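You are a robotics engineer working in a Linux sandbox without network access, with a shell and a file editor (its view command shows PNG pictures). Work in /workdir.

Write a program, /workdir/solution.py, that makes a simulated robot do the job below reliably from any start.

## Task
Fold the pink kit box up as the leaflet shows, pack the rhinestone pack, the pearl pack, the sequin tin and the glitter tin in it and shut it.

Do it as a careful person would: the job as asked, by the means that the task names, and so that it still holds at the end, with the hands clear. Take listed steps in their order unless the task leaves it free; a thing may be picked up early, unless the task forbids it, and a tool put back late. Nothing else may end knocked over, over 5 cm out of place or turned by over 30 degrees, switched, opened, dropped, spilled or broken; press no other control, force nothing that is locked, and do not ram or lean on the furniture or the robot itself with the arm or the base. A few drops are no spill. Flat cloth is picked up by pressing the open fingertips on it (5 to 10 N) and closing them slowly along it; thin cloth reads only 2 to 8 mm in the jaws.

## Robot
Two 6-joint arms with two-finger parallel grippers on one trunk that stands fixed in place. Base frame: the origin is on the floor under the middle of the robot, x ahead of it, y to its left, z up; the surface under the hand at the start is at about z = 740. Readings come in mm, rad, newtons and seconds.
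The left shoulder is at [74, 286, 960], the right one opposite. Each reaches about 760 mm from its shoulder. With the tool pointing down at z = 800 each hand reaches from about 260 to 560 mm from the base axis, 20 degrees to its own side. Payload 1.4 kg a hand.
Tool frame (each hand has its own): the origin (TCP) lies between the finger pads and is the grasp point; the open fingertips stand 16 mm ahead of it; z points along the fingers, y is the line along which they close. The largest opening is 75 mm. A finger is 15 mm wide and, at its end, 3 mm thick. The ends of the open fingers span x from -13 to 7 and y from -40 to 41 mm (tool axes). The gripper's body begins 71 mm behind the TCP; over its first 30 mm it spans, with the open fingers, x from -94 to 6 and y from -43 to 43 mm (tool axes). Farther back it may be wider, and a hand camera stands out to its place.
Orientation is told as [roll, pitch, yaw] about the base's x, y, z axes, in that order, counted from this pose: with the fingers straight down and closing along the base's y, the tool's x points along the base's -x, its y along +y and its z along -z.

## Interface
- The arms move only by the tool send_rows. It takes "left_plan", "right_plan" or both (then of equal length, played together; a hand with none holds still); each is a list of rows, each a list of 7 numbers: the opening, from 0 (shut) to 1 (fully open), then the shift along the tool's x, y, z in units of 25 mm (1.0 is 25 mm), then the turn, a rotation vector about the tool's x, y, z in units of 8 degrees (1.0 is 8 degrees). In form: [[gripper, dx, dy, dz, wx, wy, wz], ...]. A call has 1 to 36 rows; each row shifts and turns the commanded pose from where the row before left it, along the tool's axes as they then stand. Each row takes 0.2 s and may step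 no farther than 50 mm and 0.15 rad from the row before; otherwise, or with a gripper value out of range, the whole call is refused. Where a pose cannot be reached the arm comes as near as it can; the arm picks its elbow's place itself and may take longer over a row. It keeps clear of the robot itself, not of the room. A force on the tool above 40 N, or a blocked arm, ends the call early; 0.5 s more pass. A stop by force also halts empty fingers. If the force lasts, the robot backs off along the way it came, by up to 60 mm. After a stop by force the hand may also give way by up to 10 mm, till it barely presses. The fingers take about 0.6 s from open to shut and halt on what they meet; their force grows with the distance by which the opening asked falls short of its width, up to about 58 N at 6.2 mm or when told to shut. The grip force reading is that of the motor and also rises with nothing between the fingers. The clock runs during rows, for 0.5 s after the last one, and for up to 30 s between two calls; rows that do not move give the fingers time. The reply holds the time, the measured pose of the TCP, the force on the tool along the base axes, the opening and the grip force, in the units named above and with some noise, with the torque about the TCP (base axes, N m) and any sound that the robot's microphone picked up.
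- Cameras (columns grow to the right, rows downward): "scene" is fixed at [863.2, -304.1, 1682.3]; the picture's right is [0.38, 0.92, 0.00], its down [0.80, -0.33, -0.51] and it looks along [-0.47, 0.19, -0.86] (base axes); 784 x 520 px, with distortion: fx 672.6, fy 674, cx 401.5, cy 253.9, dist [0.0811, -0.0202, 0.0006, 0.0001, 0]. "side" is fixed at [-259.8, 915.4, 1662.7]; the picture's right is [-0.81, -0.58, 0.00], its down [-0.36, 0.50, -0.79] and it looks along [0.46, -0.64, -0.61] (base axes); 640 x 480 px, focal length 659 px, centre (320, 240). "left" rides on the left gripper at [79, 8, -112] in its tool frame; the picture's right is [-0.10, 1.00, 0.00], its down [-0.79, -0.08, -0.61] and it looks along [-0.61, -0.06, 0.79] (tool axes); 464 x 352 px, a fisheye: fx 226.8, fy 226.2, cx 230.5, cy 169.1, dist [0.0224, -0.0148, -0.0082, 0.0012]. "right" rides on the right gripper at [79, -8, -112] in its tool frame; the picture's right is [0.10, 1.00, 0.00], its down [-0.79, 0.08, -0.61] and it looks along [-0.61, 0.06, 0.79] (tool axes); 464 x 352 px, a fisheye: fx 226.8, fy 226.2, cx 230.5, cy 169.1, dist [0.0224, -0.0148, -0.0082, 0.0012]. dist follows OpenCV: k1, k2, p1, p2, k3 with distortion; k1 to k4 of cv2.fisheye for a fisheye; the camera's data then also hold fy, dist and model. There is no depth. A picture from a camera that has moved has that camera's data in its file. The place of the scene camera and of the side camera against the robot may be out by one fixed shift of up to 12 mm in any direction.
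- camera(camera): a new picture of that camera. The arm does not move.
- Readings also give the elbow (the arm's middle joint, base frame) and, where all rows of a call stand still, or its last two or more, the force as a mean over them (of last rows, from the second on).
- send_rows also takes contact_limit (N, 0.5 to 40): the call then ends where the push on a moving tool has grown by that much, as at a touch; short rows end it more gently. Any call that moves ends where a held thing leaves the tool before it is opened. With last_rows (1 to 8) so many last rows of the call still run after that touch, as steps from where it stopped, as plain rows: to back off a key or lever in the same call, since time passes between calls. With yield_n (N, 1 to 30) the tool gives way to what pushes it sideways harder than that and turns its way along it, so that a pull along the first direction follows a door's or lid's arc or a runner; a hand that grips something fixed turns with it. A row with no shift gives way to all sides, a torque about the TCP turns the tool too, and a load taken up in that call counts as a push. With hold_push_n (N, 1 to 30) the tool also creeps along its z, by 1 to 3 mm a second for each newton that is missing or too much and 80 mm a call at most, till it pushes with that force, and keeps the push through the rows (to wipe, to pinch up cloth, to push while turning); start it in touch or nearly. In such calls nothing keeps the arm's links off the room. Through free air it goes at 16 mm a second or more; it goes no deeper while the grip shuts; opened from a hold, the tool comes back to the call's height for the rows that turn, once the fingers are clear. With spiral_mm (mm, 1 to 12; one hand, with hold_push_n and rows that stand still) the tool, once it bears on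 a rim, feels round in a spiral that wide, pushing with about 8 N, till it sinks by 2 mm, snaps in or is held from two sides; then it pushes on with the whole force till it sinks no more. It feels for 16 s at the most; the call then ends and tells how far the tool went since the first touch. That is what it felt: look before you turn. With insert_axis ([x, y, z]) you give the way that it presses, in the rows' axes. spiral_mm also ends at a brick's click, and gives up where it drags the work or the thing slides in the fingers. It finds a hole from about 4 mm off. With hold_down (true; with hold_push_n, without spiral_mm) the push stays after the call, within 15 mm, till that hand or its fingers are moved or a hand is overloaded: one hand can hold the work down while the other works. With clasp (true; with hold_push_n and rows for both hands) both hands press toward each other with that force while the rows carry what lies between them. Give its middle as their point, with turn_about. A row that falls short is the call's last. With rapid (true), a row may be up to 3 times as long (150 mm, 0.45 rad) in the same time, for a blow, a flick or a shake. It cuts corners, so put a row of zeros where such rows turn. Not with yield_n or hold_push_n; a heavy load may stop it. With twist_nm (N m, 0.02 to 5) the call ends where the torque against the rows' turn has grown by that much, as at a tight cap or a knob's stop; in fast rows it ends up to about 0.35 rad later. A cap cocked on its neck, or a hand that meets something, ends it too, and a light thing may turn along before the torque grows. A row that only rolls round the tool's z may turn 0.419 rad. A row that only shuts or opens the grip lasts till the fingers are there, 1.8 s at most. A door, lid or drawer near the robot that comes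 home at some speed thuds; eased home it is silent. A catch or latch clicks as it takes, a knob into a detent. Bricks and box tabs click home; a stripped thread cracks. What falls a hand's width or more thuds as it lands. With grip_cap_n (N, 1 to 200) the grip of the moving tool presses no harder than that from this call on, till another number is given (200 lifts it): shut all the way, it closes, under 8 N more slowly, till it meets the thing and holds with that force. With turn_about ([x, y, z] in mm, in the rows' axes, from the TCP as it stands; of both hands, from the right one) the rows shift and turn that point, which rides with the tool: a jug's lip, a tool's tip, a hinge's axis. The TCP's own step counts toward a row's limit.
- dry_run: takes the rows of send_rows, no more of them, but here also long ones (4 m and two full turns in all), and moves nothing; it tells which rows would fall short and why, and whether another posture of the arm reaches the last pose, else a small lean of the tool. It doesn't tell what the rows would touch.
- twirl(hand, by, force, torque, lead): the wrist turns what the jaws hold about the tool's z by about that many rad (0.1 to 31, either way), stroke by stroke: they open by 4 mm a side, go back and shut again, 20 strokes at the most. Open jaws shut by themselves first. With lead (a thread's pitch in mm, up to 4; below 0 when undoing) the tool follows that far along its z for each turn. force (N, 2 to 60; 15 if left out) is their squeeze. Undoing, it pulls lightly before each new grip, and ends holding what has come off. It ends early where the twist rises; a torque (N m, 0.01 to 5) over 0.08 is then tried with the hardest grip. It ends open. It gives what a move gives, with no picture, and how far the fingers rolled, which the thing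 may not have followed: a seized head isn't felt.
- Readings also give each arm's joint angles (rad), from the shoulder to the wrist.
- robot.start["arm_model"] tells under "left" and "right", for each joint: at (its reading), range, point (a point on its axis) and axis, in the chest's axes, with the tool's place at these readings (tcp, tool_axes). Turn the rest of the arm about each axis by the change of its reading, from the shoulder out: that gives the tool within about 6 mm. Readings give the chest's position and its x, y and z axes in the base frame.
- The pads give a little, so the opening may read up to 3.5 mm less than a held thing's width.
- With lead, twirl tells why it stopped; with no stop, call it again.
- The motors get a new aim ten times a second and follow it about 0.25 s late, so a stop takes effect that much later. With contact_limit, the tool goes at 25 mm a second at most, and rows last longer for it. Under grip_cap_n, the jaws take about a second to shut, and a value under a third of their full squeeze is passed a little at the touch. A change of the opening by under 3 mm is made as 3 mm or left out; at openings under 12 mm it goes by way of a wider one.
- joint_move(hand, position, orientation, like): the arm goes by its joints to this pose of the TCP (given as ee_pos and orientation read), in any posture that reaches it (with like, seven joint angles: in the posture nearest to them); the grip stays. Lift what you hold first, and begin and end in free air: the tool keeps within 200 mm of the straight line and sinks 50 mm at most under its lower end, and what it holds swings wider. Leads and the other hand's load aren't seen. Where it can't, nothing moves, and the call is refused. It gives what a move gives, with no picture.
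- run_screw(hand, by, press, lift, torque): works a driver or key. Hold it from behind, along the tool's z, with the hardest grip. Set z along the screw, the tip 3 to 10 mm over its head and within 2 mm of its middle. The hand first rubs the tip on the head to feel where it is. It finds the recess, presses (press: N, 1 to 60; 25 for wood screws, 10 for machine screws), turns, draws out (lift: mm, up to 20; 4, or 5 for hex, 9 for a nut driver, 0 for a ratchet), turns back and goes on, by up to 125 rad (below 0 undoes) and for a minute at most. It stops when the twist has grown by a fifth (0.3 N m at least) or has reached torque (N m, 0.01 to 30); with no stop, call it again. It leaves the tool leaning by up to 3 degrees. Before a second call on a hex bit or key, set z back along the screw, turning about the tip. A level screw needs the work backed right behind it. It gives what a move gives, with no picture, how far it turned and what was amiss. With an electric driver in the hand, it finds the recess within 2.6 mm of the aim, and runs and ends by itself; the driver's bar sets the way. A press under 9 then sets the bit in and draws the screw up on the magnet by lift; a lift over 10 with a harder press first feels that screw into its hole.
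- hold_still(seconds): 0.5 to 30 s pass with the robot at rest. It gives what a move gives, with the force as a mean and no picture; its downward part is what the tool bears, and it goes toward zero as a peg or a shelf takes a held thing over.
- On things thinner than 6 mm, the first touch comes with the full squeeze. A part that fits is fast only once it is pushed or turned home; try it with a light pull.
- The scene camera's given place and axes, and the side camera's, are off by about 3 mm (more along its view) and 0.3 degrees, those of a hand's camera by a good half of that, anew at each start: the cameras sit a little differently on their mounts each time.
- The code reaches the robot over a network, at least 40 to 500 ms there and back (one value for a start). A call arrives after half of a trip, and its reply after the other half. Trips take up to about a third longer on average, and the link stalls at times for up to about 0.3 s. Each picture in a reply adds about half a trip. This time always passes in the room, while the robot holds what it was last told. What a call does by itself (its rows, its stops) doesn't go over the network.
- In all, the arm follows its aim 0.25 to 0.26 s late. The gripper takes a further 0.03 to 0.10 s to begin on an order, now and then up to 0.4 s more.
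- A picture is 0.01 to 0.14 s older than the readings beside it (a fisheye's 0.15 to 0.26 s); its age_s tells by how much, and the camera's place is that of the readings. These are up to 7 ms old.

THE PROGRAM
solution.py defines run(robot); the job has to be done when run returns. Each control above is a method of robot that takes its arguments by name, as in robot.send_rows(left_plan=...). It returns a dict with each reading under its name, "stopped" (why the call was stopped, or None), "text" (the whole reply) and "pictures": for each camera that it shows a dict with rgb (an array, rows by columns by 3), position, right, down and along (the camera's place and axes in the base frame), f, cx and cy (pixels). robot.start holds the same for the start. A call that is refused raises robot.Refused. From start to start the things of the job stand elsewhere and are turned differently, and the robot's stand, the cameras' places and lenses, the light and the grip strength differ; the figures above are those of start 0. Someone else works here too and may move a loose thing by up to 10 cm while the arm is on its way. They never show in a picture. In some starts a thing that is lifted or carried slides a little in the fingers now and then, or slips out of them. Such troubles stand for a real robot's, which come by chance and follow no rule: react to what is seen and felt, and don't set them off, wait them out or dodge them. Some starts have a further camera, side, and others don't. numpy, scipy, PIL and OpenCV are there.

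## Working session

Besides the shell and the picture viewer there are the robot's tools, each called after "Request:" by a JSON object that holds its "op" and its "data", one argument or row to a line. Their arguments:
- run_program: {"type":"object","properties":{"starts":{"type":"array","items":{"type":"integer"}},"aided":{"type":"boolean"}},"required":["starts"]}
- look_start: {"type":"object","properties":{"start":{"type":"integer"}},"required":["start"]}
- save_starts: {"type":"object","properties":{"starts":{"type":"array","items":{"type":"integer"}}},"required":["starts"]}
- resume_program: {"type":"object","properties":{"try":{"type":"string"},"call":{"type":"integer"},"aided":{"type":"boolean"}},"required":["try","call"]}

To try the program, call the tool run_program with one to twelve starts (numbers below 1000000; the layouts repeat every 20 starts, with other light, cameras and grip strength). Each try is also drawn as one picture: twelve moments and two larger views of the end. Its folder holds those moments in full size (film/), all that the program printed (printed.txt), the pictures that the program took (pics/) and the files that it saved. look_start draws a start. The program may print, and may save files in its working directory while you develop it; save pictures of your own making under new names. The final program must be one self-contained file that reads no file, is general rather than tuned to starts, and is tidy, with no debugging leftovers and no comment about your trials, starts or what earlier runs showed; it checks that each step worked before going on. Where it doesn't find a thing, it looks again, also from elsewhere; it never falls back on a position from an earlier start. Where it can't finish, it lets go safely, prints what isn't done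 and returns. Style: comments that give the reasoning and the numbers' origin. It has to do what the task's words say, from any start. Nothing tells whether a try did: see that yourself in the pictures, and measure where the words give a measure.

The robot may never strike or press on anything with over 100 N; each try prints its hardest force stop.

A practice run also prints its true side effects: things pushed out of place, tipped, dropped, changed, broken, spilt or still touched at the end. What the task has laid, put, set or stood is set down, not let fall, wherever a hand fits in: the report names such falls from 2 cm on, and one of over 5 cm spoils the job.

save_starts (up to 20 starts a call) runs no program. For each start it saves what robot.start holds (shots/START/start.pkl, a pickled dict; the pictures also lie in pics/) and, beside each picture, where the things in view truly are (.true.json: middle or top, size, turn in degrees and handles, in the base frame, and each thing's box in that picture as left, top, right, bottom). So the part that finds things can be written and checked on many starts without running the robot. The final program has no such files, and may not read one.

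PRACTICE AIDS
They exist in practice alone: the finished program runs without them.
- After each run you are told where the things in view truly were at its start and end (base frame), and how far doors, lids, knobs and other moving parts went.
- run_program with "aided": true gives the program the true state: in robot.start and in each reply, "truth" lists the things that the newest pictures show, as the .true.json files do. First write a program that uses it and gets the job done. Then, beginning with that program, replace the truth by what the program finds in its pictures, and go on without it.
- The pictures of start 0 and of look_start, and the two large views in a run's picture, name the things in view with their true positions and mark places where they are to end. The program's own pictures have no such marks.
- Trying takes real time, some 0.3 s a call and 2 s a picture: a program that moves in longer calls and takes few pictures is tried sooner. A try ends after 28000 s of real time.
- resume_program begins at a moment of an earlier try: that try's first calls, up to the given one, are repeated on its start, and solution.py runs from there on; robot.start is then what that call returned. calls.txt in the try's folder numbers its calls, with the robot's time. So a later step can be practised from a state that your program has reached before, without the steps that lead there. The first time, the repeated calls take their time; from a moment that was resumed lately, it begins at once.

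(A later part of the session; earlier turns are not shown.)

```bash
cd /workdir && cat src/03_cam* src/04_box* src/05_see* src/06_find*
```

```text
# ---------------------------------------------------------------- cameras

class Cam:
    """One picture with its lens. T is the camera's pose (right, down, along), at first as given."""

    def __init__(self, picture):
        self.rgb = picture["rgb"]
        self.f = np.array([picture["f"], picture.get("fy", picture["f"])])
        self.c = np.array([picture["cx"], picture["cy"]])
        self.fisheye = picture.get("model") == "fisheye"
        self.dist = np.array(picture.get("dist", np.zeros(5)), float)
        axes = np.column_stack([picture["right"], picture["down"], picture["along"]])
        self.T = pose(square(axes), picture["position"])

    def project(self, points, T=None):
        p = app(inv(self.T if T is None else T), np.atleast_2d(points))
        k = self.dist
        if self.fisheye:
            r = np.hypot(p[..., 0], p[..., 1]) + 1e-9
            t = np.arctan2(r, p[..., 2])
            t2 = np.minimum(t * t, 2.0)
            scale = t * (1 + t2 * (k[0] + t2 * (k[1] + t2 * (k[2] + t2 * k[3])))) / r
            return p[..., :2] * scale[..., None] * self.f + self.c
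        depth = np.maximum(p[..., 2], 1.0)
        x, y = p[..., 0] / depth, p[..., 1] / depth
        r2 = np.minimum(x * x + y * y, 1.5)
        scale = 1 + r2 * (k[0] + r2 * (k[1] + r2 * k[4]))
        return np.stack([x * scale + 2 * k[2] * x * y + k[3] * (r2 + 2 * x * x),
                         y * scale + k[2] * (r2 + 2 * y * y) + 2 * k[3] * x * y], -1) * self.f + self.c

    def rays(self, pixels):
        """Unit directions, in the camera's axes, of these pixels."""
        n, k = (np.atleast_2d(pixels) - self.c) / self.f, self.dist
        if self.fisheye:
            r = t = np.linalg.norm(n, axis=1) + 1e-9
            for _ in range(8):
                t2 = np.minimum(t * t, 2.0)
                t = r / (1 + t2 * (k[0] + t2 * (k[1] + t2 * (k[2] + t2 * k[3]))))
            return np.column_stack([n * (np.sin(t) / r)[:, None], np.cos(t)])
        n = cv2.undistortPoints(n[:, None], np.eye(3), k)[:, 0]
        return unit(np.column_stack([n, np.ones(len(n))]))

    def on_plane(self, pixels, z):
        d = self.rays(pixels) @ self.T[:3, :3].T
        return self.T[:3, 3] + d * ((z - self.T[2, 3]) / d[:, 2])[:, None]


# ---------------------------------------------------------------- the box

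# The flat blank, in mm from the middle of its base and of the card's 3 mm: u across, v toward the lid.
# Each panel: the panel it hangs on, a point on the crease, the heading away from the crease, its outline.
def mirrored(half):
    return half + [(-u, v) for u, v in half[::-1]]


PANELS = {
    "base": (None, (0, 0), 0, mirrored([(81.5, -86.5), (81.5, 86.5)])),
    "front wall": ("base", (0, -86.5), -90, mirrored([(80.5, -139.5), (80.5, -86.5)])),
    "wall top": ("front wall", (0, -139.5), -90, mirrored([(79.7, -146.5), (79.7, -139.5)])),
    "inner wall": ("wall top", (0, -146.5), -90, mirrored(
        [(26, -197), (29, -200), (61, -200), (64, -197), (76, -197), (79.5, -146.5)])),
    "back wall": ("base", (0, 86.5), 90, mirrored([(80.5, 86.5), (80.5, 139.5)])),
    "lid": ("back wall", (0, 139.5), 90, mirrored([(76.5, 139.5), (76.5, 303)])),
    "lid flap": ("lid", (0, 303), 90, mirrored([(73, 303), (59.3, 349.3)])),
}
for _name, _s in (("left", -1), ("right", 1)):
    for _part, (_parent, _at, _out, _shape) in {
        " side": ("base", (81.5, 0), 90 - 90 * _s, [(81.5, -83), (134.4, -83), (134.4, 84.5), (81.5, 84.5)]),
        " front ear": (_name + " side", (108, -83), -90, [(84.5, -142.7), (122.3, -142.7), (132.7, -122.7), (132.7, -83), (84.5, -83)]),
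        " back ear": (_name + " side", (108, 84.5), 90, [(84.5, 84.5), (132.7, 84.5), (132.7, 124.7), (122.3, 144.3), (84.5, 144.3)]),
        " lid wing": ("lid", (75.5, 225), 90 - 90 * _s, [(75.5, 146), (87.7, 150), (96.3, 156.7), (110, 175), (121, 196.7),
                                                         (121, 281.3), (75.5, 298.6)]),
    }.items():
        PANELS[_name + _part] = (_parent, (_s * _at[0], _at[1]), _out, [(_s * u, v) for u, v in _shape][::_s])
CREASES = {name: pose(rot(Z, out), (*at, 0)) for name, (_, at, out, _) in PANELS.items()}


def carried(name):
    """This panel and all that hang on it."""
    return [name] + [n for child in PANELS if PANELS[child][0] == name for n in carried(child)]


class Box:
    """The box as it is believed to be: the pose of its base and the angle of each crease."""

    def __init__(self, T, angles=None):
        self.T = T
        self.angles = dict.fromkeys(PANELS, 0.0) | (angles or {})

    def folded(self, angles):
        return Box(self.T, self.angles | angles)

    def frames(self):
        """For each panel, the pose that takes its place on the flat blank to its place in the room."""
        frames = {None: self.T}
        for name, (parent, *_) in PANELS.items():
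            fold = pose(spin(1, -math.radians(self.angles[name])), np.zeros(3))
            frames[name] = frames[parent] @ CREASES[name] @ fold @ inv(CREASES[name])
        del frames[None]
        return frames

    def crease(self, name):
        """A frame on the crease: x toward the panel where it lies unfolded, z the way that it folds."""
        return self.frames()[PANELS[name][0]] @ CREASES[name]

    def outlines(self):
        """The corners of each panel."""
        return {name: app(T, np.pad(PANELS[name][3], ((0, 0), (0, 1)))) for name, T in self.frames().items()}

    def room(self, middles, radii, but=()):
        """How far these balls stay from the card."""
        least = np.full(middles.shape[:-2], np.inf)
        for name, T in self.frames().items():
            if name not in but:
                p, outline = app(inv(T), middles), np.array(PANELS[name][3])
                beside = np.maximum(np.maximum(outline.min(0) - p[..., :2], p[..., :2] - outline.max(0)), 0)
                least = np.minimum(least, (np.sqrt((beside ** 2).sum(-1) + p[..., 2] ** 2) - radii - 1.5).min(-1))
        return least


# ---------------------------------------------------------------- seeing the box

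NAMES = list(PANELS)
PLAN_CORNER = np.array([-150, -220])
PLAN = np.full((590, 300), -1, np.int16)  # which panel lies at each square millimetre of the blank
for _i, _name in enumerate(NAMES):
    cv2.fillPoly(PLAN, [np.int32((np.array(PANELS[_name][3]) - PLAN_CORNER) * 16)], _i, shift=4)


def panel_at(p):
    i = np.clip(np.rint(p[..., :2] - PLAN_CORNER), 0, [299, 589]).astype(int)
    return PLAN[i[..., 1], i[..., 0]]


def edge_points(step=6):
    """Points along the panels' outlines: panel, place, outward normal, and the crease they lie on (-1: a cut)."""
    found = []
    for i, (name, (parent, _, _, outline)) in enumerate(PANELS.items()):
        for a, b in zip(np.array(outline), np.roll(outline, -1, 0)):
            length = np.linalg.norm(b - a)
            normal = unit([b[1] - a[1], a[0] - b[0], 0])
            for t in np.linspace(3, length - 3, max(1, round(length / step))) if length > 9 else []:
                p = np.r_[a + (b - a) * t / length, 0]
                j = int(panel_at(p + 1.6 * normal))
                crease = -1 if j < 0 or j == i else i if NAMES[j] == parent else j if PANELS[NAMES[j]][0] == name else -1
                found.append((i, p, normal, crease))
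    return [np.array(x) for x in zip(*found)]


EDGE_PANEL, EDGE_AT, EDGE_NORMAL, EDGE_CREASE = edge_points()


def is_card(rgb):
    """Pink in the shade, up to white where the picture is overexposed."""
    r, g, b = np.moveaxis(rgb, -1, 0)
    return (r > 1.12 * g + 6) & (b > 0.72 * g) & (r > 50) | (r > 200) & (r > g - 12)


class View(Cam):
    """A picture made ready for finding edges. The balls are the parts of the robot that may hide things."""

    def __init__(self, picture, balls):
        super().__init__(picture)
        self.balls = balls
        self.given = self.T  # its pose before any fit
        self.doubt = (7.0, 0.006)  # about that pose: mm and rad
        self.smooth = cv2.GaussianBlur(self.rgb.astype("f4"), (0, 0), 0.7)

    def colours(self, pixels):
        p = np.ascontiguousarray(pixels, "f4")
        return cv2.remap(self.smooth, p.reshape(len(p), -1, 2), None, cv2.INTER_LINEAR).reshape(p.shape[:-1] + (3,))

    def sees(self, points, frames=(), own=None):
        """Which points are in the picture and hidden neither by the robot nor by other panels."""
        eye, p = self.T[:3, 3], self.project(points)
        reach = np.linalg.norm(points - eye, axis=1)
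        rays = (points - eye) / reach[:, None]
        seen = (p > 6).all(1) & (p < np.array(self.rgb.shape[1::-1]) - 7).all(1) & (rays @ self.T[:3, 2] > 0.5)
        middles, radii = self.balls[0] - eye, self.balls[1]
        along = rays @ middles.T
        hit = ((middles ** 2).sum(1) - along ** 2 < (radii + 0.008 * along) ** 2) & (along > radii + 15) & (along < reach[:, None])
        seen &= ~hit.any(1)
        for i, T in enumerate(frames):
            start, way = app(inv(T), eye), rays @ T[:3, :3]
            for face in (-1.5, 1.5):
                t = (face - start[2]) / np.where(np.abs(way[:, 2]) < 1e-6, 1e-6, way[:, 2])
                seen &= ~((t > 0) & (t < reach - 5) & (own != i) & (panel_at(start + way * t[:, None]) == i))
        return seen

    def edges(self, box, only=NAMES):
        """The box's edges as this picture should show them: the rim of each panel's near face."""
        frames = np.array(list(box.frames().values()))
        fold = np.array([box.angles[n] for n in NAMES])[EDGE_CREASE] * (EDGE_CREASE >= 0)
        k = np.flatnonzero(((EDGE_CREASE < 0) | (fold > 25)) & np.isin(EDGE_PANEL, [NAMES.index(n) for n in only]))
        T, normal = frames[EDGE_PANEL[k]], EDGE_NORMAL[k]
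        eye = unit(app(inv(T), self.T[:3, 3]) - EDGE_AT[k])
        up = np.sign(eye[:, 2])
        # Inside a fold the two faces meet short of the crease.
        at = EDGE_AT[k] + np.outer(1.5 * up, Z) - normal * (1.5 * np.tan(np.radians(np.minimum(fold[k], 120)) / 2) * (up > 0))[:, None]
        cut = (EDGE_CREASE[k] < 0) & ((eye * normal).sum(1) > 0)  # the card's thickness shows
        offsets = np.stack([0 * normal, np.cross(Z, normal), normal, np.outer(-3 * up * cut, Z)], 1)
        points = app(T, at[:, None] + offsets)
        keep = self.sees(points[:, 0], frames, EDGE_PANEL[k]) & (np.abs(eye[:, 2]) > 0.1)
        p = self.project(points[keep].reshape(-1, 3)).reshape(-1, 4, 2)
        across = unit((p[:, 1] - p[:, 0])[:, ::-1] * [1, -1] + 1e-9)
        across *= np.sign(((p[:, 2] - p[:, 0]) * across).sum(1))[:, None]
        return dict(panel=EDGE_PANEL[k][keep], at=at[keep], point=points[keep, 0], pixel=p[:, 0], across=across,
                    band=((p[:, 3] - p[:, 0]) * across).sum(1), crease=EDGE_CREASE[k][keep] >= 0)

    def contrast(self, edges, steps):
        """How well each edge fits when shifted across itself by these steps (pixels): 0 to 1."""
        along = edges["across"][:, None, ::-1] * [1, -1]

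        def colour(offset):
            p = edges["pixel"][:, None] + (steps + offset)[..., None] * edges["across"][:, None]
            return (self.colours(p - 1.5 * along) + self.colours(p) + self.colours(p + 1.5 * along)) / 3

        def change(offset):
            return np.linalg.norm(np.log((colour(offset - 0.9) + 15) / (colour(offset + 0.9) + 15)), axis=-1)

        zero = np.zeros((len(along), 1))
        strength = np.maximum((change(zero) + change(edges["band"][:, None])) / 2 - 0.02, 0)
        return strength / (strength + 0.2) * is_card(colour(zero - 2.0))

    def support(self, box, only):
        """The summed contrast along the box's edges, less what any line through the picture would get."""
        edges = self.edges(box, only)
        return (self.contrast(edges, np.array([-0.8, 0, 0.8])).max(1) - 0.15).sum() if len(edges["at"]) else 0.0


def fit_box(box, views, free, doubt, ranges, only=NAMES):
    """Fits the box's place, the free creases and the views' poses to the edges of these panels.

    The edges are sought within the ranges (pixels), one after the other. Returns the box and the share
    of its edges that were found."""
    spread = np.r_[doubt, doubt, doubt / 150, [4.0] * len(free), np.repeat([view.doubt for view in views], 3)]
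    n = 3 + len(free)

    def unpack(x):
        x = x * spread
        angles = {name: box.angles[name] + d for name, d in zip(free, x[3:n])}
        return (Box(box.T @ pose(spin(2, x[2]), [x[0], x[1], 0]), box.angles | angles),
                [view.given @ twist(d) for view, d in zip(views, x[n:].reshape(-1, 6))])

    def misfit(x):
        moved, eyes = unpack(x)
        frames = np.array(list(moved.frames().values()))
        pixels = [view.project(app(frames[e["panel"]], e["at"][:, None])[:, 0], eye) for view, eye, e in zip(views, eyes, found)]
        return np.concatenate([((p - e["pixel"]) * e["across"]).sum(1) for p, e in zip(pixels, found)])

    x = np.zeros(len(spread))
    for reach in ranges:
        moved, eyes = unpack(x)
        found, weights = [], []
        for view, eye in zip(views, eyes):
            view.T = eye
            # The fixed cameras stand far off, so the same shift is fewer pixels in them.
            e, steps = view.edges(moved, only), np.arange(-reach - 0.5, reach + 0.6, 0.5) * (1 if view.fisheye else 0.7)
            if len(e["at"]):
                c = view.contrast(e, steps)
                i, k = np.argmax((c * (1 - 0.4 * (steps / steps[-1]) ** 2))[:, 1:-1], 1) + 1, np.arange(len(c))
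                before, best, after = c[k, i - 1], c[k, i], c[k, i + 1]
                fine = np.clip(0.5 * (before - after) / np.minimum(before - 2 * best + after, -1e-4), -1, 1)
                e["pixel"] = e["pixel"] + (steps[i] + fine * (steps[1] - steps[0]))[:, None] * e["across"]
                weights.append(np.clip((best - 0.1) / 0.3, 0, 1) * np.where(e["crease"], 0.3, 1))
            found.append(e)
        if sum(w.sum() for w in weights) < 15:
            return box, 0.0
        weights, r = np.concatenate(weights), misfit(x)
        J = np.column_stack([(misfit(x + d) - r) / 0.01 for d in 0.01 * np.eye(len(x))])
        dx = np.zeros(len(x))
        for scale in np.geomspace(reach, max(0.7, reach / 4), 6):
            # Neighbouring points err alike, so each counts as if it were good to only 2.5 px.
            w = weights / (1 + ((r + J @ dx) / scale) ** 2) ** 2 / 2.5 ** 2
            dx = -np.linalg.solve(J.T @ (w[:, None] * J) + np.eye(len(x)), J.T @ (w * r) + x)
        x = x + dx
    moved, eyes = unpack(x)
    for view, eye in zip(views, eyes):
        view.T = eye
    cuts = ~np.concatenate([e["crease"] for e in found])
    return moved, ((np.abs(misfit(x)) < 1.3) & (weights > 0.3))[cuts].sum() / max(cuts.sum(), 30)


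def best_choice(box, views, choices):
    """The box folded in that one of these ways which the views support best."""
    panels = {n for name in choices[0] for n in carried(name)}
    return max((box.folded(choice) for choice in choices), key=lambda b: sum(view.support(b, panels) for view in views))


def any_angle(name, least=0, most=124):
    return [{name: angle} for angle in np.arange(least, most + 1, 2.0)]


def pose_weight(view, box, mount):
    """The matrix that turns an error in the tool's pose into the rms shift of the edges, in fifths of a pixel."""
    e = view.edges(box)
    J = np.column_stack([((view.project(e["point"], view.T @ inv(mount) @ twist(d) @ mount) - e["pixel"]) * e["across"]).sum(1) / d.max()
                         for d in np.diag([0.1] * 3 + [0.001] * 3)])
    return np.linalg.cholesky(J.T @ J / len(J) + 1e-9 * np.eye(6)).T / 0.2


# ---------------------------------------------------------------- finding things

LEVEL = 750.5  # the middle of the card where it lies on the board: table 740, board 9, half of 3
BOARD = np.array([170, 440])  # half the board's sides


def hue_saturation_value(rgb):
    return np.moveaxis(cv2.cvtColor(rgb.astype("f4") / 255, cv2.COLOR_RGB2HSV), -1, 0)


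def is_board(rgb):
    hue, saturation, _ = hue_saturation_value(rgb)
    return (np.abs(hue - 180) < 26) & (saturation > 0.15)


def search(views, outlines, evidence, around, reach, yaws, cell=4):
    """The level pose near a point at which these outlines best cover the evidence, with none round them."""
    rim = 6  # cells
    k = math.ceil((max(np.linalg.norm(p, axis=1).max() for p in outlines) * 1.2) / cell) + rim
    m = math.ceil(reach / cell)
    y, x = grid(*[cell * np.arange(-k - m, k + m + 1)] * 2)
    around = np.r_[around[:2], LEVEL]
    points, side = around + np.column_stack([x, y, 0 * x]), 2 * (k + m) + 1
    maps = [(evidence(view.colours(view.project(points).reshape(side, side, 2)))
             * view.sees(points).reshape(side, side)).astype("f4") for view in views]
    best = -np.inf, None
    for yaw in yaws:
        score = 0
        for view, found in zip(views, maps):
            eye, shape = view.T[:3, 3] - around, np.zeros((2 * k + 1,) * 2, "f4")
            for p in (outline @ rot(Z, yaw).T for outline in outlines):
                p = eye + (p - eye) * (eye[2] / np.maximum(eye[2] - p[:, 2:], 20))  # as it shows on the plane
                cv2.fillPoly(shape, [np.int32((p[:, :2] / cell + k) * 16)], 1.0, shift=4)
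            ring = cv2.dilate(shape, np.ones((2 * rim + 1,) * 2)) - shape
            score = score + cv2.matchTemplate(found, shape / shape.sum() - ring / ring.sum(), cv2.TM_CCORR)
        if score.max() > best[0]:
            j, i = np.unravel_index(score.argmax(), score.shape)
            best = score.max(), pose(rot(Z, yaw), around + cell * np.array([i - m, j - m, 0]))
    return best[1]


def search_box(views, box, reach, turn):
    """The box, folded as it is believed to be, moved to where the views show card of that shape."""
    outlines = list(Box(np.eye(4), box.angles).outlines().values())
    yaws = heading(box.T[:3, 0]) + np.arange(-turn, turn + 1, 3)
    return Box(search(views, outlines, lambda rgb: is_card(rgb) - 1.0 * is_board(rgb), box.T[:3, 3], reach, yaws), box.angles)


def search_board(views, box):
    """The pose of the board under the blank, with its axes running like the blank's."""
    outline = np.array([[-1, -1, 0], [1, -1, 0], [1, 1, 0], [-1, 1, 0]]) * np.r_[BOARD, 0]
    T = box.T
    for reach, turns, cell in ((200, np.arange(-30, 31, 2), 6), (12, np.arange(-2, 2.1, 0.5), 2.5)):
        T = search(views, [outline], lambda rgb: 2.0 * is_board(rgb) + is_card(rgb) - 1, T[:3, 3], reach,
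                   heading(T[:3, 0]) + turns, cell)
    return T


def inside(board, points):
    """How far these points lie inside the board's edge."""
    return (BOARD - np.abs(app(inv(board), points)[..., :2])).min(-1)


class Thing:
    """A pack or a tin, 18 mm high. T is the pose of its middle where it was last seen."""

    WAYS = np.array([polar(1, angle) for angle in range(0, 360, 15)])

    def __init__(self, name, half, hues, least_saturation):
        self.name, self.half, self.hues, self.least_saturation = name, np.array(half), hues, least_saturation
        self.round = half[0] == half[1]
        rim = self.half * (self.WAYS if self.round else self.WAYS / np.abs(self.WAYS).max(1, keepdims=True))
        self.corners = np.array([[x, y, z] for x, y in rim for z in (-9, 9)])
        self.T = self.in_box = None  # in_box: its pose in the box's frame, once it is packed

    def place(self, box):
        return self.T if self.in_box is None else box.T @ self.in_box

    def room(self, box, middles, radii):
        """How far these balls stay from it."""
        p = np.abs(app(inv(self.place(box)), middles))
        beside = (np.hypot(p[..., 0], p[..., 1]) - self.half[0] if self.round
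                  else np.linalg.norm(np.maximum(p[..., :2] - self.half, 0), axis=-1))
        return (np.hypot(np.maximum(beside, 0), np.maximum(p[..., 2] - 9, 0)) - radii).min(-1)

    def patch(self, view, board):
        """The best patch of its colour and about its size, on or near the board: merit, outline and place."""
        hue, saturation, value = hue_saturation_value(view.smooth)
        teal = hue[is_board(view.smooth)]
        # Green and blue lie next to the board's teal, which shifts with the light.
        other = np.abs(hue - (np.median(teal) if len(teal) > 3000 else 180)) > 19
        mask = (hue > self.hues[0]) & (hue < self.hues[1]) & other & (saturation > self.least_saturation) & (value > 0.08)
        mask = cv2.morphologyEx(np.uint8(mask), cv2.MORPH_OPEN, np.ones((3, 3)))
        mask = cv2.morphologyEx(mask, cv2.MORPH_CLOSE, np.ones((5, 5)))  # across the print
        patches = []
        for contour in cv2.findContours(mask, cv2.RETR_EXTERNAL, cv2.CHAIN_APPROX_NONE)[0]:
            area, outline = cv2.contourArea(contour), contour[:, 0].astype(float)
            if area > 60:
                middle = view.on_plane(outline.mean(0), LEVEL + 7.5)[0]
                u, v, _ = app(inv(board), middle)
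                share = area / cv2.contourArea(cv2.convexHull(view.project(middle + self.corners).astype("f4")))
                # The table ends just short of the board on the robot's side, and the floor there is brown.
                if 0.3 < share < 1.5 and -185 < u < BOARD[0] + 120 and abs(v) < BOARD[1] + 200:
                    patches.append((area * min(share, 1 / share) * area / cv2.contourArea(cv2.convexHull(contour)), outline, middle))
        return max(patches, key=lambda patch: patch[0], default=None)

    def find(self, views, board, box):
        """Fits its pose to its outline in these views. Returns whether any of them shows it."""
        sights = [(view, *patch) for view in views if (patch := self.patch(view, board))]
        if not sights:
            return False
        middle = max(sights, key=lambda sight: sight[1])[3]
        sights = [(view, (outline @ self.WAYS.T).max(0)) for view, _, outline, at in sights if np.linalg.norm(at - middle) < 45]
        # It lies flat on the box's floor, the board or the table, or else it leans on the board's edge.
        in_box, depth = (np.abs(app(inv(box.T), middle)[:2]) < 80).all(), inside(board, middle)
        middle[2] = LEVEL + (10.5 if in_box else 7.5 if depth > 10 else -1.5 if depth < -45 else 4)
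        spread = np.array([4, 0.15, 0.15]) if -45 <= depth <= 10 else np.array([0.5, 0.01, 0.01])

        def placed(x):
            return pose(expm([x[4], x[5], 0]) @ spin(2, x[2]), middle + x[[0, 1, 3]])

        def misfit(x, shown):
            corners = app(placed(x), self.corners)
            reaches = [(view.project(corners) @ self.WAYS.T).max(0) - reach for view, reach in sights]
            return np.r_[np.concatenate(reaches) * shown / 2, x[3:] / spread]

        def solve(x, shown):
            return least_squares(misfit, x, args=(shown,), loss="soft_l1", f_scale=0.7, x_scale=np.r_[5, 5, 0.2, spread], max_nfev=25)

        yaws = [0] if self.round else np.radians([0, 45, 90, 135])
        x = min((solve([0, 0, yaw, 0, 0, 0], 1) for yaw in yaws), key=lambda fit: fit.cost).x
        corners, frames = app(placed(x), self.corners), list(box.frames().values())
        shown = [view.sees(corners, frames)[(view.project(corners) @ self.WAYS.T).argmax(0)] for view, _ in sights]
        self.T = placed(solve(x, 0.1 + 0.9 * np.concatenate(shown)).x)
        return True


def kit():
    return [Thing("rhinestone pack", (21, 30), (248, 322), 0.3),  # purple
            Thing("pearl pack", (21, 30), (85, 165), 0.25),  # green
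            Thing("sequin tin", (22.5, 22.5), (200, 245), 0.42),  # blue
            Thing("glitter tin", (22.5, 22.5), (24, 64), 0.5)]  # gold
```

```bash
cd /workdir && cat src/07_rig* src/08_start* src/09_drag*
```

```text
# ---------------------------------------------------------------- moving and looking

# One way to do a step: the arm, its poses and joint angles in turn, its opening, the numbers that were
# chosen, and the way in which the other hand holds the box meanwhile. A lower score is better.
Way = collections.namedtuple("Way", "score arm poses q width choice holder", defaults=[None])
AIM = unit([-0.3, 0, 0.95])  # in tool axes, the middle of what a hand's camera sees beyond the fingers


def best(ways, what):
    if not ways:
        raise Failed(f"no arm can {what}")
    return min(ways, key=lambda way: way.score)


def trunk_room(middles, radii):
    """How far the wrist and the hand stay from the bar that carries the arms."""
    return (np.hypot(np.maximum(middles[..., 0] - 162, 0), np.maximum(middles[..., 2] - 860, 0)) - radii)[..., 7:].min(-1)


class Rig:
    """Moves the arms and takes the pictures. It keeps what is known of the box, the board and the things."""

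    def __init__(self, robot):
        self.robot = robot
        self.arms = self.left, self.right = Arm(robot.start, "left"), Arm(robot.start, "right")
        self.eyes = {name: None for name in ("scene", "side") if name in robot.start["pictures"]}  # their true poses
        self.box = self.board = None
        self.things = kit()

    def other(self, arm):
        return self.right if arm is self.left else self.left

    def call(self, control, **arguments):
        reply = getattr(self.robot, control)(**arguments)
        for arm in self.arms if control != "camera" else []:
            arm.read(reply)
        return reply

    def play(self, **options):
        """Sends the queued rows of both arms."""
        while arms := [arm for arm in self.arms if arm.queue]:
            count = min(36, max(len(arm.queue) for arm in arms))
            try:
                reply = self.call("send_rows", **{arm.hand + "_plan": arm.rows(count) for arm in arms}, **options)
                trouble = reply["stopped"] or next((reply[key] for key in reply if "out of reach" in key), None)
            except self.robot.Refused as refusal:
                trouble = str(refusal)
            if trouble:
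                self.resync()
                raise (Slipped if "left the tool" in trouble else Stopped)(trouble)

    def resync(self):
        """Rows are relative, and after a stop their starting point is unknown. A move by joints sets it anew."""
        for arm in self.arms:
            arm.rebase()
        for arm in self.arms:
            with contextlib.suppress(self.robot.Refused):
                self.call("joint_move", hand=arm.hand, position=arm.command[:3, 3].tolist(), like=np.insert(arm.motors, 2, 0).tolist(),
                          orientation=Rotation.from_matrix(arm.command[:3, :3] @ DOWN).as_euler("xyz").tolist())

    def wait(self, seconds):
        self.call("hold_still", seconds=seconds)

    def room(self, arm, middles, radii):
        """How far these balls stay from the robot's trunk and shoulder, the leaflet and the table."""
        x, y, z = np.moveaxis(middles, -1, 0)
        u, v, height = np.moveaxis(app(inv(self.board), middles), -1, 0)
        shoulder = (np.hypot(x - 70, y - arm.side * 295) - radii - 55)[..., 8:]
        # The leaflet stands beyond the middle of the board's far edge and leans away from it.
        leaflet = np.maximum((BOARD[0] + 15 - u) * 0.9 + (height + 10) * 0.42, abs(v + 35) - 260) - radii
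        table = (z - LEVEL - 1.5 - radii)[..., radii > 9]
        return np.min([trunk_room(middles, radii), shoulder.min(-1), leaflet.min(-1), table.min(-1)], 0)

    def card_room(self, box, middles, radii, but=()):
        """How far these balls stay from the box and from the things."""
        things = [thing for thing in self.things if thing.T is not None and thing.name not in but]
        return np.min([box.room(middles, radii, but)] + [thing.room(box, middles, radii) for thing in things], 0)

    def mutual(self, arm, q, width, other_q, other_width):
        """How far the arms stay from each other, in truth and as the robot reckons, which guards only the wrists."""
        other, n = self.other(arm), len(ARM_BALLS) + 4
        (a, r), (b, s) = arm.balls(q, width, nominal=True), other.balls(other_q, other_width, nominal=True)
        return np.minimum(apart(*arm.balls(q, width), *other.balls(other_q, other_width)),
                          apart(a[..., :n, :], r[:n], b[..., :n, :], s[:n]))

    def ways(self, arm, G, cost, width, boxes, choices, but=(), push=0, near=slice(None)):
        """Those of the candidates G, each a series of poses, that are in reach and clear: the best first.

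        The poses picked by near are checked against the boxes, but for the panels that are to be touched."""
        q, spare = arm.ik(G)
        k = np.flatnonzero(spare.min(1) > 0.08)
        if not len(k):
            return []
        q, spare = q[k], spare[k].min(1)
        middles, radii = arm.balls(q, width)
        # The robot checks the command against its trunk, and to push, the command lies beyond the hand.
        commanded = trunk_room(*arm.balls(q + arm.give(q, -push * Z), width, nominal=True)) - 5
        room = np.minimum(self.room(arm, middles, radii), commanded).min(1)
        card = np.min([self.card_room(box, middles[:, near], radii, but) for box in boxes], (0, 2))
        score = (cost[k] + 60 * short(spare, 0.3) + 0.5 * short(room, 20) + 10 * short(room, 6)
                 + 2 * short(card, 8) + 20 * short(card, 1))
        return [Way(score[i], arm, G[k[i]], q[i], width, [c[k[i]] for c in choices])
                for i in np.argsort(score) if room[i] > 0 and card[i] > -1]

    def pairs(self, workers, holders):
        """The best of the workers' ways, each with the best holder's way that keeps clear of it."""
        pairs, holders = [], holders[:400]
        q, scores = np.array([holder.q[-1] for holder in holders]), np.array([holder.score for holder in holders])
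        for way in workers[:14] if holders else []:
            if any(pair.score < way.score + scores[0] for pair in pairs):
                break
            clear = np.min([self.mutual(holders[0].arm, q, holders[0].width, at, way.width) for at in way.q[::-2]], 0)
            total = way.score + scores + 0.4 * short(clear, 30) + 10 * short(clear, 10)
            if clear[total.argmin()] > 0:
                pairs.append(way._replace(score=total.min(), holder=holders[total.argmin()]))
        return pairs

    def travel(self, arm, G, grip=None, floor=830):
        """Up, over and down to G by the lowest way that is clear. The fingertips end 12 mm below the hand's balls."""
        other, width, start = self.other(arm), max(arm.grip, grip or 0), arm.goal

        def lowest(q):
            middles, radii = arm.balls(q, 75)
            return (middles[:, 2] - radii).min()

        def clearance(path):
            """Where the way begins or ends close to something, it only has to lead away from that."""
            q = np.array(path)
            balls, places = arm.balls(q, width), arm.fk(q)[:, :3, 3]
            clear = np.min([self.room(arm, *balls), self.card_room(self.box, *balls) - 12,
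                            self.mutual(arm, q, width, other.q, other.width)], 0)
            excused = [short(clear[end] + 0.1 * np.linalg.norm(places - places[end], axis=1), 15) for end in (0, -1)]
            return (clear + np.maximum(*excused)).min()

        def above(T, height, pull):
            """Far out, the arm gets higher only by drawing in."""
            return shift(short(lowest(arm.ik(T)[0]), height) * (Z + pull * unit((arm.foot - T[:3, 3]) * [1, 1, 0]))) @ T

        found = []
        for rise, aside, pull in sorted(itertools.product((0, 35, 80, 140, 210), (0, 0.15, 0.32, 0.5), (0, 0.7)),
                                        key=lambda c: c[0] + 350 * c[1] + 30 * c[2]):
            with contextlib.suppress(Failed):
                high = above(G, floor + rise, pull)
                up, down = arm.line(start, above(start, floor + rise, pull), 25), arm.line(high, G, 20)
                middle = (up[-1] + arm.ik(high)[0]) / 2
                middle[0] += arm.sign[0] * arm.side * aside
                while lowest(middle) < floor + rise and middle[1] > arm.limits[1, 0] + 0.1:
                    middle[1] -= 0.04
                over = arm.swing(up[-1], middle) + arm.swing(middle, arm.ik(high)[0])
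                clear = clearance([arm.q_goal] + up + over + down)
                found.append((clear - 0.01 * rise, up, over, down))
                if clear > 12:
                    break
        clear, up, over, down = max(found, key=lambda way: way[0], default=(-1, [], [], []))
        if clear < 0:
            raise Failed(f"no clear way for the {arm.hand} arm to {G[:3, 3].round()}")
        arm.add(up, 0 * Z).add(over, grip=grip).add(down).touch = TIP
        self.play()

    def park(self, *arms):
        """High up on its own side, where it neither hides the box nor is in the other arm's way."""
        for arm in arms:
            G = pose(lean(180 + arm.side * 10, arm.side * 10, 10), [300, arm.side * 400 + 30, 930])
            if gap(arm.goal, G)[0] > 25:
                self.travel(arm, G)

    def grip(self, way):
        """Comes in along the fingers and shuts them on a wall."""
        self.travel(way.arm, way.poses[0], way.width)
        way.arm.to(way.poses[1], 12).to(grip=0, rows=4)
        self.play()

    def release(self, arm, opening, back=55):
        """Ends the push first, since the hand would drop as the fingers open, and draws back along them."""
        arm.to(push=0 * Z).to(grip=opening, rows=3).to(arm.goal @ shift(-back * Z), 15)
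        self.play()

    def let_go(self):
        """Takes both hands off whatever they may touch."""
        for arm in self.arms:
            arm.cancel()
        for arm in self.arms:
            for back in (60, 30, 10):
                with contextlib.suppress(Failed):
                    if arm.push.any() or self.box and self.card_room(self.box, *arm.balls(arm.q, arm.width)) < 30:
                        self.release(arm, min(75, arm.width + 18), back)
                    break
                arm.cancel()

    @contextlib.contextmanager
    def recovering(self):
        try:
            yield
        except Failed as trouble:
            print("letting go:", trouble)
            self.let_go()

    def prepare(self, camera, picture):
        view = View(picture, [np.concatenate(parts) for parts in zip(*(arm.balls(arm.q, arm.width) for arm in self.arms))])
        if camera not in self.eyes:
            arm = self.left if camera == "left" else self.right
            view.T = view.given = arm.pose @ inv(arm.nominal(arm.motors)) @ view.T
            view.doubt = (1.5, 0.004)
        elif self.eyes[camera] is not None:
            view.T = view.given = self.eyes[camera]
            view.doubt = (0.4, 0.0006)
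        return view

    def view(self, camera):
        if camera not in self.eyes:
            self.wait(0.5)  # a hand's picture is older than the readings
        return self.prepare(camera, self.call("camera", camera=camera)["pictures"][camera])

    def fixed_views(self):
        return [self.view(camera) for camera in self.eyes]

    def peer(self, point, offset):
        """A picture of this point by whichever hand's camera gets nearest to that offset from it."""
        ways = []
        for arm in self.arms:
            azimuth = heading(point - arm.foot)
            turn, toward, by, back = grid(np.arange(-120, 121, 20), [-60, 0, 60], [0, 15, 30], [0, 50, 100])
            R, eye = lean(azimuth + 180 + turn, azimuth + toward, by), point + offset - np.outer(back, np.r_[polar(1, azimuth), 0])
            off_aim = np.degrees(np.arccos(np.clip((R @ AIM * unit(point - eye)).sum(1), -1, 1)))
            G = pose(R, eye - R @ arm.mount[:3, 3])
            cost = 0.5 * off_aim + 0.15 * back + 0.02 * abs(turn) + 0.02 * np.linalg.norm(G[:, :3, 3] - arm.goal[:3, 3], axis=1)
            ways += self.ways(arm, np.stack([G @ shift(30 * Z), G], 1), cost, 75, [self.box], [])[:1]
        way = best(ways, "look there")
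        self.park(self.other(way.arm))
        self.travel(way.arm, way.poses[-1], 75)
        return self.view(way.arm.hand)

    def look(self, views=(), *doubts, only=NAMES):
        """Finds the box anew. Each doubt is a list of ways in which some of its creases may now stand."""
        views = list(views) + self.fixed_views()
        named = {name for choices in doubts for name in choices[0]}
        sure = [name for name in only if not any(name in carried(n) for n in named)]
        box, share = fit_box(self.box, views, [], 10, (14, 8, 4, 2), sure)
        if share < 0.55:  # it may have been moved
            for view in views:
                view.T = view.given
            elsewhere, more = fit_box(search_box(views, self.box, 130, 30), views, [], 10, (14, 8, 4, 2), sure)
            box, share = fit_box(elsewhere if more > share + 0.1 else box, views, [], 4, (4, 2), sure)
        if share < 0.3:
            raise Failed("the box is not seen")
        for choices in doubts:
            box = best_choice(box, views, choices)
        fitted, _ = fit_box(box, views, [name for name in only if name in named or box.angles[name] > 3], 4, (5, 3, 2), only)
        self.box = Box(fitted.T, box.angles | {name: max(0.0, fitted.angles[name]) for name in named})
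        return views


def tries(count, complaint):
    yield from range(count)
    raise Failed(complaint)


# ---------------------------------------------------------------- getting ready

def find_blank(rig):
    """Finds the blank and the board. The fixed cameras' poses are fitted to the blank, which thus sets the frame."""
    views = [rig.prepare(camera, rig.robot.start["pictures"][camera]) for camera in rig.eyes]
    rig.box = search_box(views, Box(shift([400, 100, LEVEL])), 300, 90)
    rig.board = search_board(views, rig.box)
    for tried in tries(3, "the blank is not seen"):
        for arm in rig.arms:  # out of the cameras' way, and elsewhere each time
            rig.travel(arm, pose(lean(180), [300 - 30 * tried, arm.side * (400 + 50 * tried) + 30, 930 + 30 * tried]))
        views = rig.fixed_views()
        rig.box, share = fit_box(search_box(views, Box(shift([400, 100, LEVEL])), 300, 90), views, [], 30, (12, 6, 3, 2))
        if share > 0.55:
            rig.eyes = {camera: view.T for camera, view in zip(rig.eyes, views)}
            rig.board = search_board(views, rig.box)
            for thing in rig.things:
                thing.find(views, rig.board, rig.box)
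            return


def shoot(rig, arm):
    """Adds what a picture of the flat blank tells about this arm's errors."""
    view = rig.view(arm.hand)
    expected, view.doubt = view.given, (20, 0.06)
    for search_first in (False, True):
        view.T = expected
        view.given = rig.box.T @ inv(search_box([view], rig.box, 70, 15).T) @ expected if search_first else expected
        _, share = fit_box(rig.box, [view], [], 0.01, (30, 20, 12, 6, 3, 2, 2))
        if share > 0.7 and len(view.edges(rig.box)["at"]) > 80:
            arm.shots.append((arm.motors, arm.way, view.T @ inv(arm.mount), pose_weight(view, rig.box, arm.mount)))
            return arm.calibrate()


def calibrate(rig, arm):
    """Shows the hand's camera the blank from postures like those of the work; high up while the errors are unknown."""
    other, draw = rig.other(arm), np.random.default_rng(0).uniform
    rig.park(other)
    for _ in tries(20, f"the {arm.hand} hand's camera does not see the blank"):
        if len(arm.shots) >= 11:
            return
        with rig.recovering():
            # The fixed cameras tell whether the blank has stayed. If so, their noise is not taken over.
            before = rig.box
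            for _ in tries(500, "no posture to look from"):
                p = app(rig.box.T, [draw(-130, 130), draw(-170, 250 if arm.side > 0 else 100), 150 if len(arm.shots) < 3 else draw(55, 110)])
                azimuth = heading(p - arm.foot)
                G = pose(lean(azimuth + 180 + draw(-80, 80), azimuth + draw(-70, 70), draw(0, 45)), p)
                q, spare = arm.ik(G)
                if spare > 0.2 and min(rig.room(arm, *arm.balls(q, 75)), rig.mutual(arm, q, 75, other.q, 75)) > 40:
                    break
            rig.travel(arm, G, floor=800)
            rig.look()
            distance, angle = gap(before.T, rig.box.T)
            if distance < 3 and angle < 0.015:
                rig.box = before
            shoot(rig, arm)


def find_thing(rig, thing):
    """Looks for it with the fixed cameras, then from above the box and from along the board."""
    rig.park(*rig.arms)
    if thing.find(rig.look(), rig.board, rig.box):
        return
    for point in [app(rig.board, [0, v, 0]) for v in (-240, -420)] + [rig.box.T[:3, 3], app(rig.board, [0, 250, 0])]:
        with rig.recovering():
            if thing.find([rig.peer(point, 300 * Z)] + rig.fixed_views(), rig.board, rig.box):
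                return
    raise Failed(f"the {thing.name} is not seen")


def get_ready(rig):
    find_blank(rig)
    for arm in (rig.right, rig.left):
        calibrate(rig, arm)
    for thing in rig.things:
        if thing.T is None:
            find_thing(rig, thing)


# ---------------------------------------------------------------- holding and sliding the box

SIDES = ["left side", "right side"]
ROLLS = [0, -10, 10, -20, 20, -30, 30]


def jaws_at(F, y, flip, roll, tilt, width, x, z):
    """The jaws across a crease F, with the tip of the inner pad at (x, y, z).

    Tilt leans the fingers to point outward, roll leans them along the crease, flip turns the hand round."""
    y, flip, roll, tilt, width, x, z = np.broadcast_arrays(y, flip, roll, tilt, width, x, z)
    upright = lean(90 * flip)
    R = spin(1, -np.radians(tilt)) @ spin(0, np.radians(roll)) @ upright
    corner = np.where(roll == 0, -2.5, np.where(roll * flip < 0, 5, -10))  # the lowest place on the fingertip's end
    tip = np.stack([corner, -np.sign(upright[..., 0, 1]) * width / 2, 16 + 0 * corner], -1)
    return F @ pose(R, np.stack([x, y, z], -1) - (R @ tip[..., None])[..., 0])


def side_grips(rig, arm, box, name, then, places, height=18):
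    """Ways to take a side by its faces, and then to give the box each of these motions and the side each angle."""
    F = box.crease(name)
    v, flip, roll = grid(places, [1, -1], ROLLS)
    upright = jaws_at(F, v * np.sign(F[:3, 1] @ box.T[:3, 1]), flip, roll, 0, 0, 0, height)
    G = [motion @ hinged(F, angle - 90) @ upright for motion, angle in [(np.eye(4), box.angles[name])] + then]
    G = np.stack([G[0] @ shift(-50 * Z)] + G, 1)
    reach = arm.ik(G[:, -1] @ shift(-55 * Z))[1]  # to draw back at the end
    cost = 0.1 * abs(roll) + 0.1 * abs(v - places[0]) + 500 * short(reach, 0.08)
    return rig.ways(arm, G, cost, 28, [box], [[name] * len(v)], but=[name, "base"], near=slice(2))


def plan_drag(rig, T):
    """The box is slid by a side that is up, with that side 2 mm off the board. The grip is above what is packed."""
    box, ways = rig.box, []
    motions = [shift(2 * Z) @ between(box.T, T, t) @ inv(box.T) for t in (0, 0.5, 1)] + [T @ inv(box.T)]
    for arm, name in itertools.product(rig.arms, SIDES):
        if box.angles[name] > 55:
            ways += side_grips(rig, arm, box, name, [(motion, box.angles[name]) for motion in motions], [0, 25, -25], 24)[:1]
    return best(ways, "slide the box there")


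def drag(rig, T):
    way = plan_drag(rig, T)
    rig.park(rig.other(way.arm))
    rig.grip(way)
    for G in way.poses[2:]:
        way.arm.to(G, 8)
    rig.play()
    rig.box = Box(T, rig.box.angles)
    rig.release(way.arm, way.width)
    rig.look([rig.view(way.arm.hand)])


def sites(rig, middle):
    """Places on the board to which the box can slide without meeting anything, the nearest to the middle first."""
    box = rig.box
    skew = heading(rig.board[:3, 0])  # the box may also turn from the board's way toward the robot's
    u, v, yaw = grid(np.arange(-75, 76, 15), np.arange(-300, 161, 15), np.arange(min(0, -skew) - 10, max(0, -skew) + 15, 10))
    T = rig.board @ pose(spin(2, np.radians(yaw)), np.column_stack([u, v, 0 * u]))
    T = T[np.argsort(np.linalg.norm(T[:, :2, 3] - middle, axis=1) + 2 * abs(yaw + skew) + abs(yaw))]
    shape = Box(np.eye(4), box.angles)
    corners = app(T, np.vstack(list(shape.outlines().values())))
    raised = np.where(corners[..., 2] > LEVEL + 20, corners[..., 0], np.inf)
    T = T[(app(inv(rig.board), corners)[..., 0].max(1) < BOARD[0] + 22) & (raised.min(1) > 185)]  # the leaflet and the trunk
    loose = [app(thing.T, thing.corners[::2] * [1, 1, 0]) for thing in rig.things if thing.T is not None and thing.in_box is None]
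    points = np.vstack(loose + [np.zeros(3)])
    for site in T:
        room = shape.room(app(inv(between(box.T, site, np.linspace(0, 1, 9))), points), np.full(len(points), 9))
        if room.min() > min(12, room[0] - 1):
            yield site


def score(plan, box):
    try:
        return plan(box).score
    except Failed:
        return np.inf


def choose_site(rig, plan, middle=(400, 80), good=14):
    """The score of the place at which the plan works best, and that place: None if the box had better stay."""
    found = [(score(plan, rig.box), None)]
    for site in itertools.islice(sites(rig, middle), 300) if max(rig.box.angles[name] for name in SIDES) > 55 else []:
        if found[-1][0] < good or len(found) > 12:
            break
        if (there := score(plan, Box(site, rig.box.angles))) < np.inf:
            with contextlib.suppress(Failed):
                found.append((there + 0.2 * plan_drag(rig, site).score, site))
    return min(found, key=lambda place: place[0] + (0 if place[1] is None else 8))


def bring(rig, plan, middle=(400, 80), good=14):
    """The plan's way, after the box has been slid to a better place for it if need be."""
    if choose_site(rig, plan, middle, good)[1] is not None:
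        rig.park(*rig.arms)
        views = rig.look()
        for thing in rig.things:  # someone may have moved them
            if thing.in_box is None:
                thing.find(views, rig.board, rig.box)
        if (site := choose_site(rig, plan, middle, good)[1]) is not None:
            drag(rig, site)
    return plan(rig.box)
```

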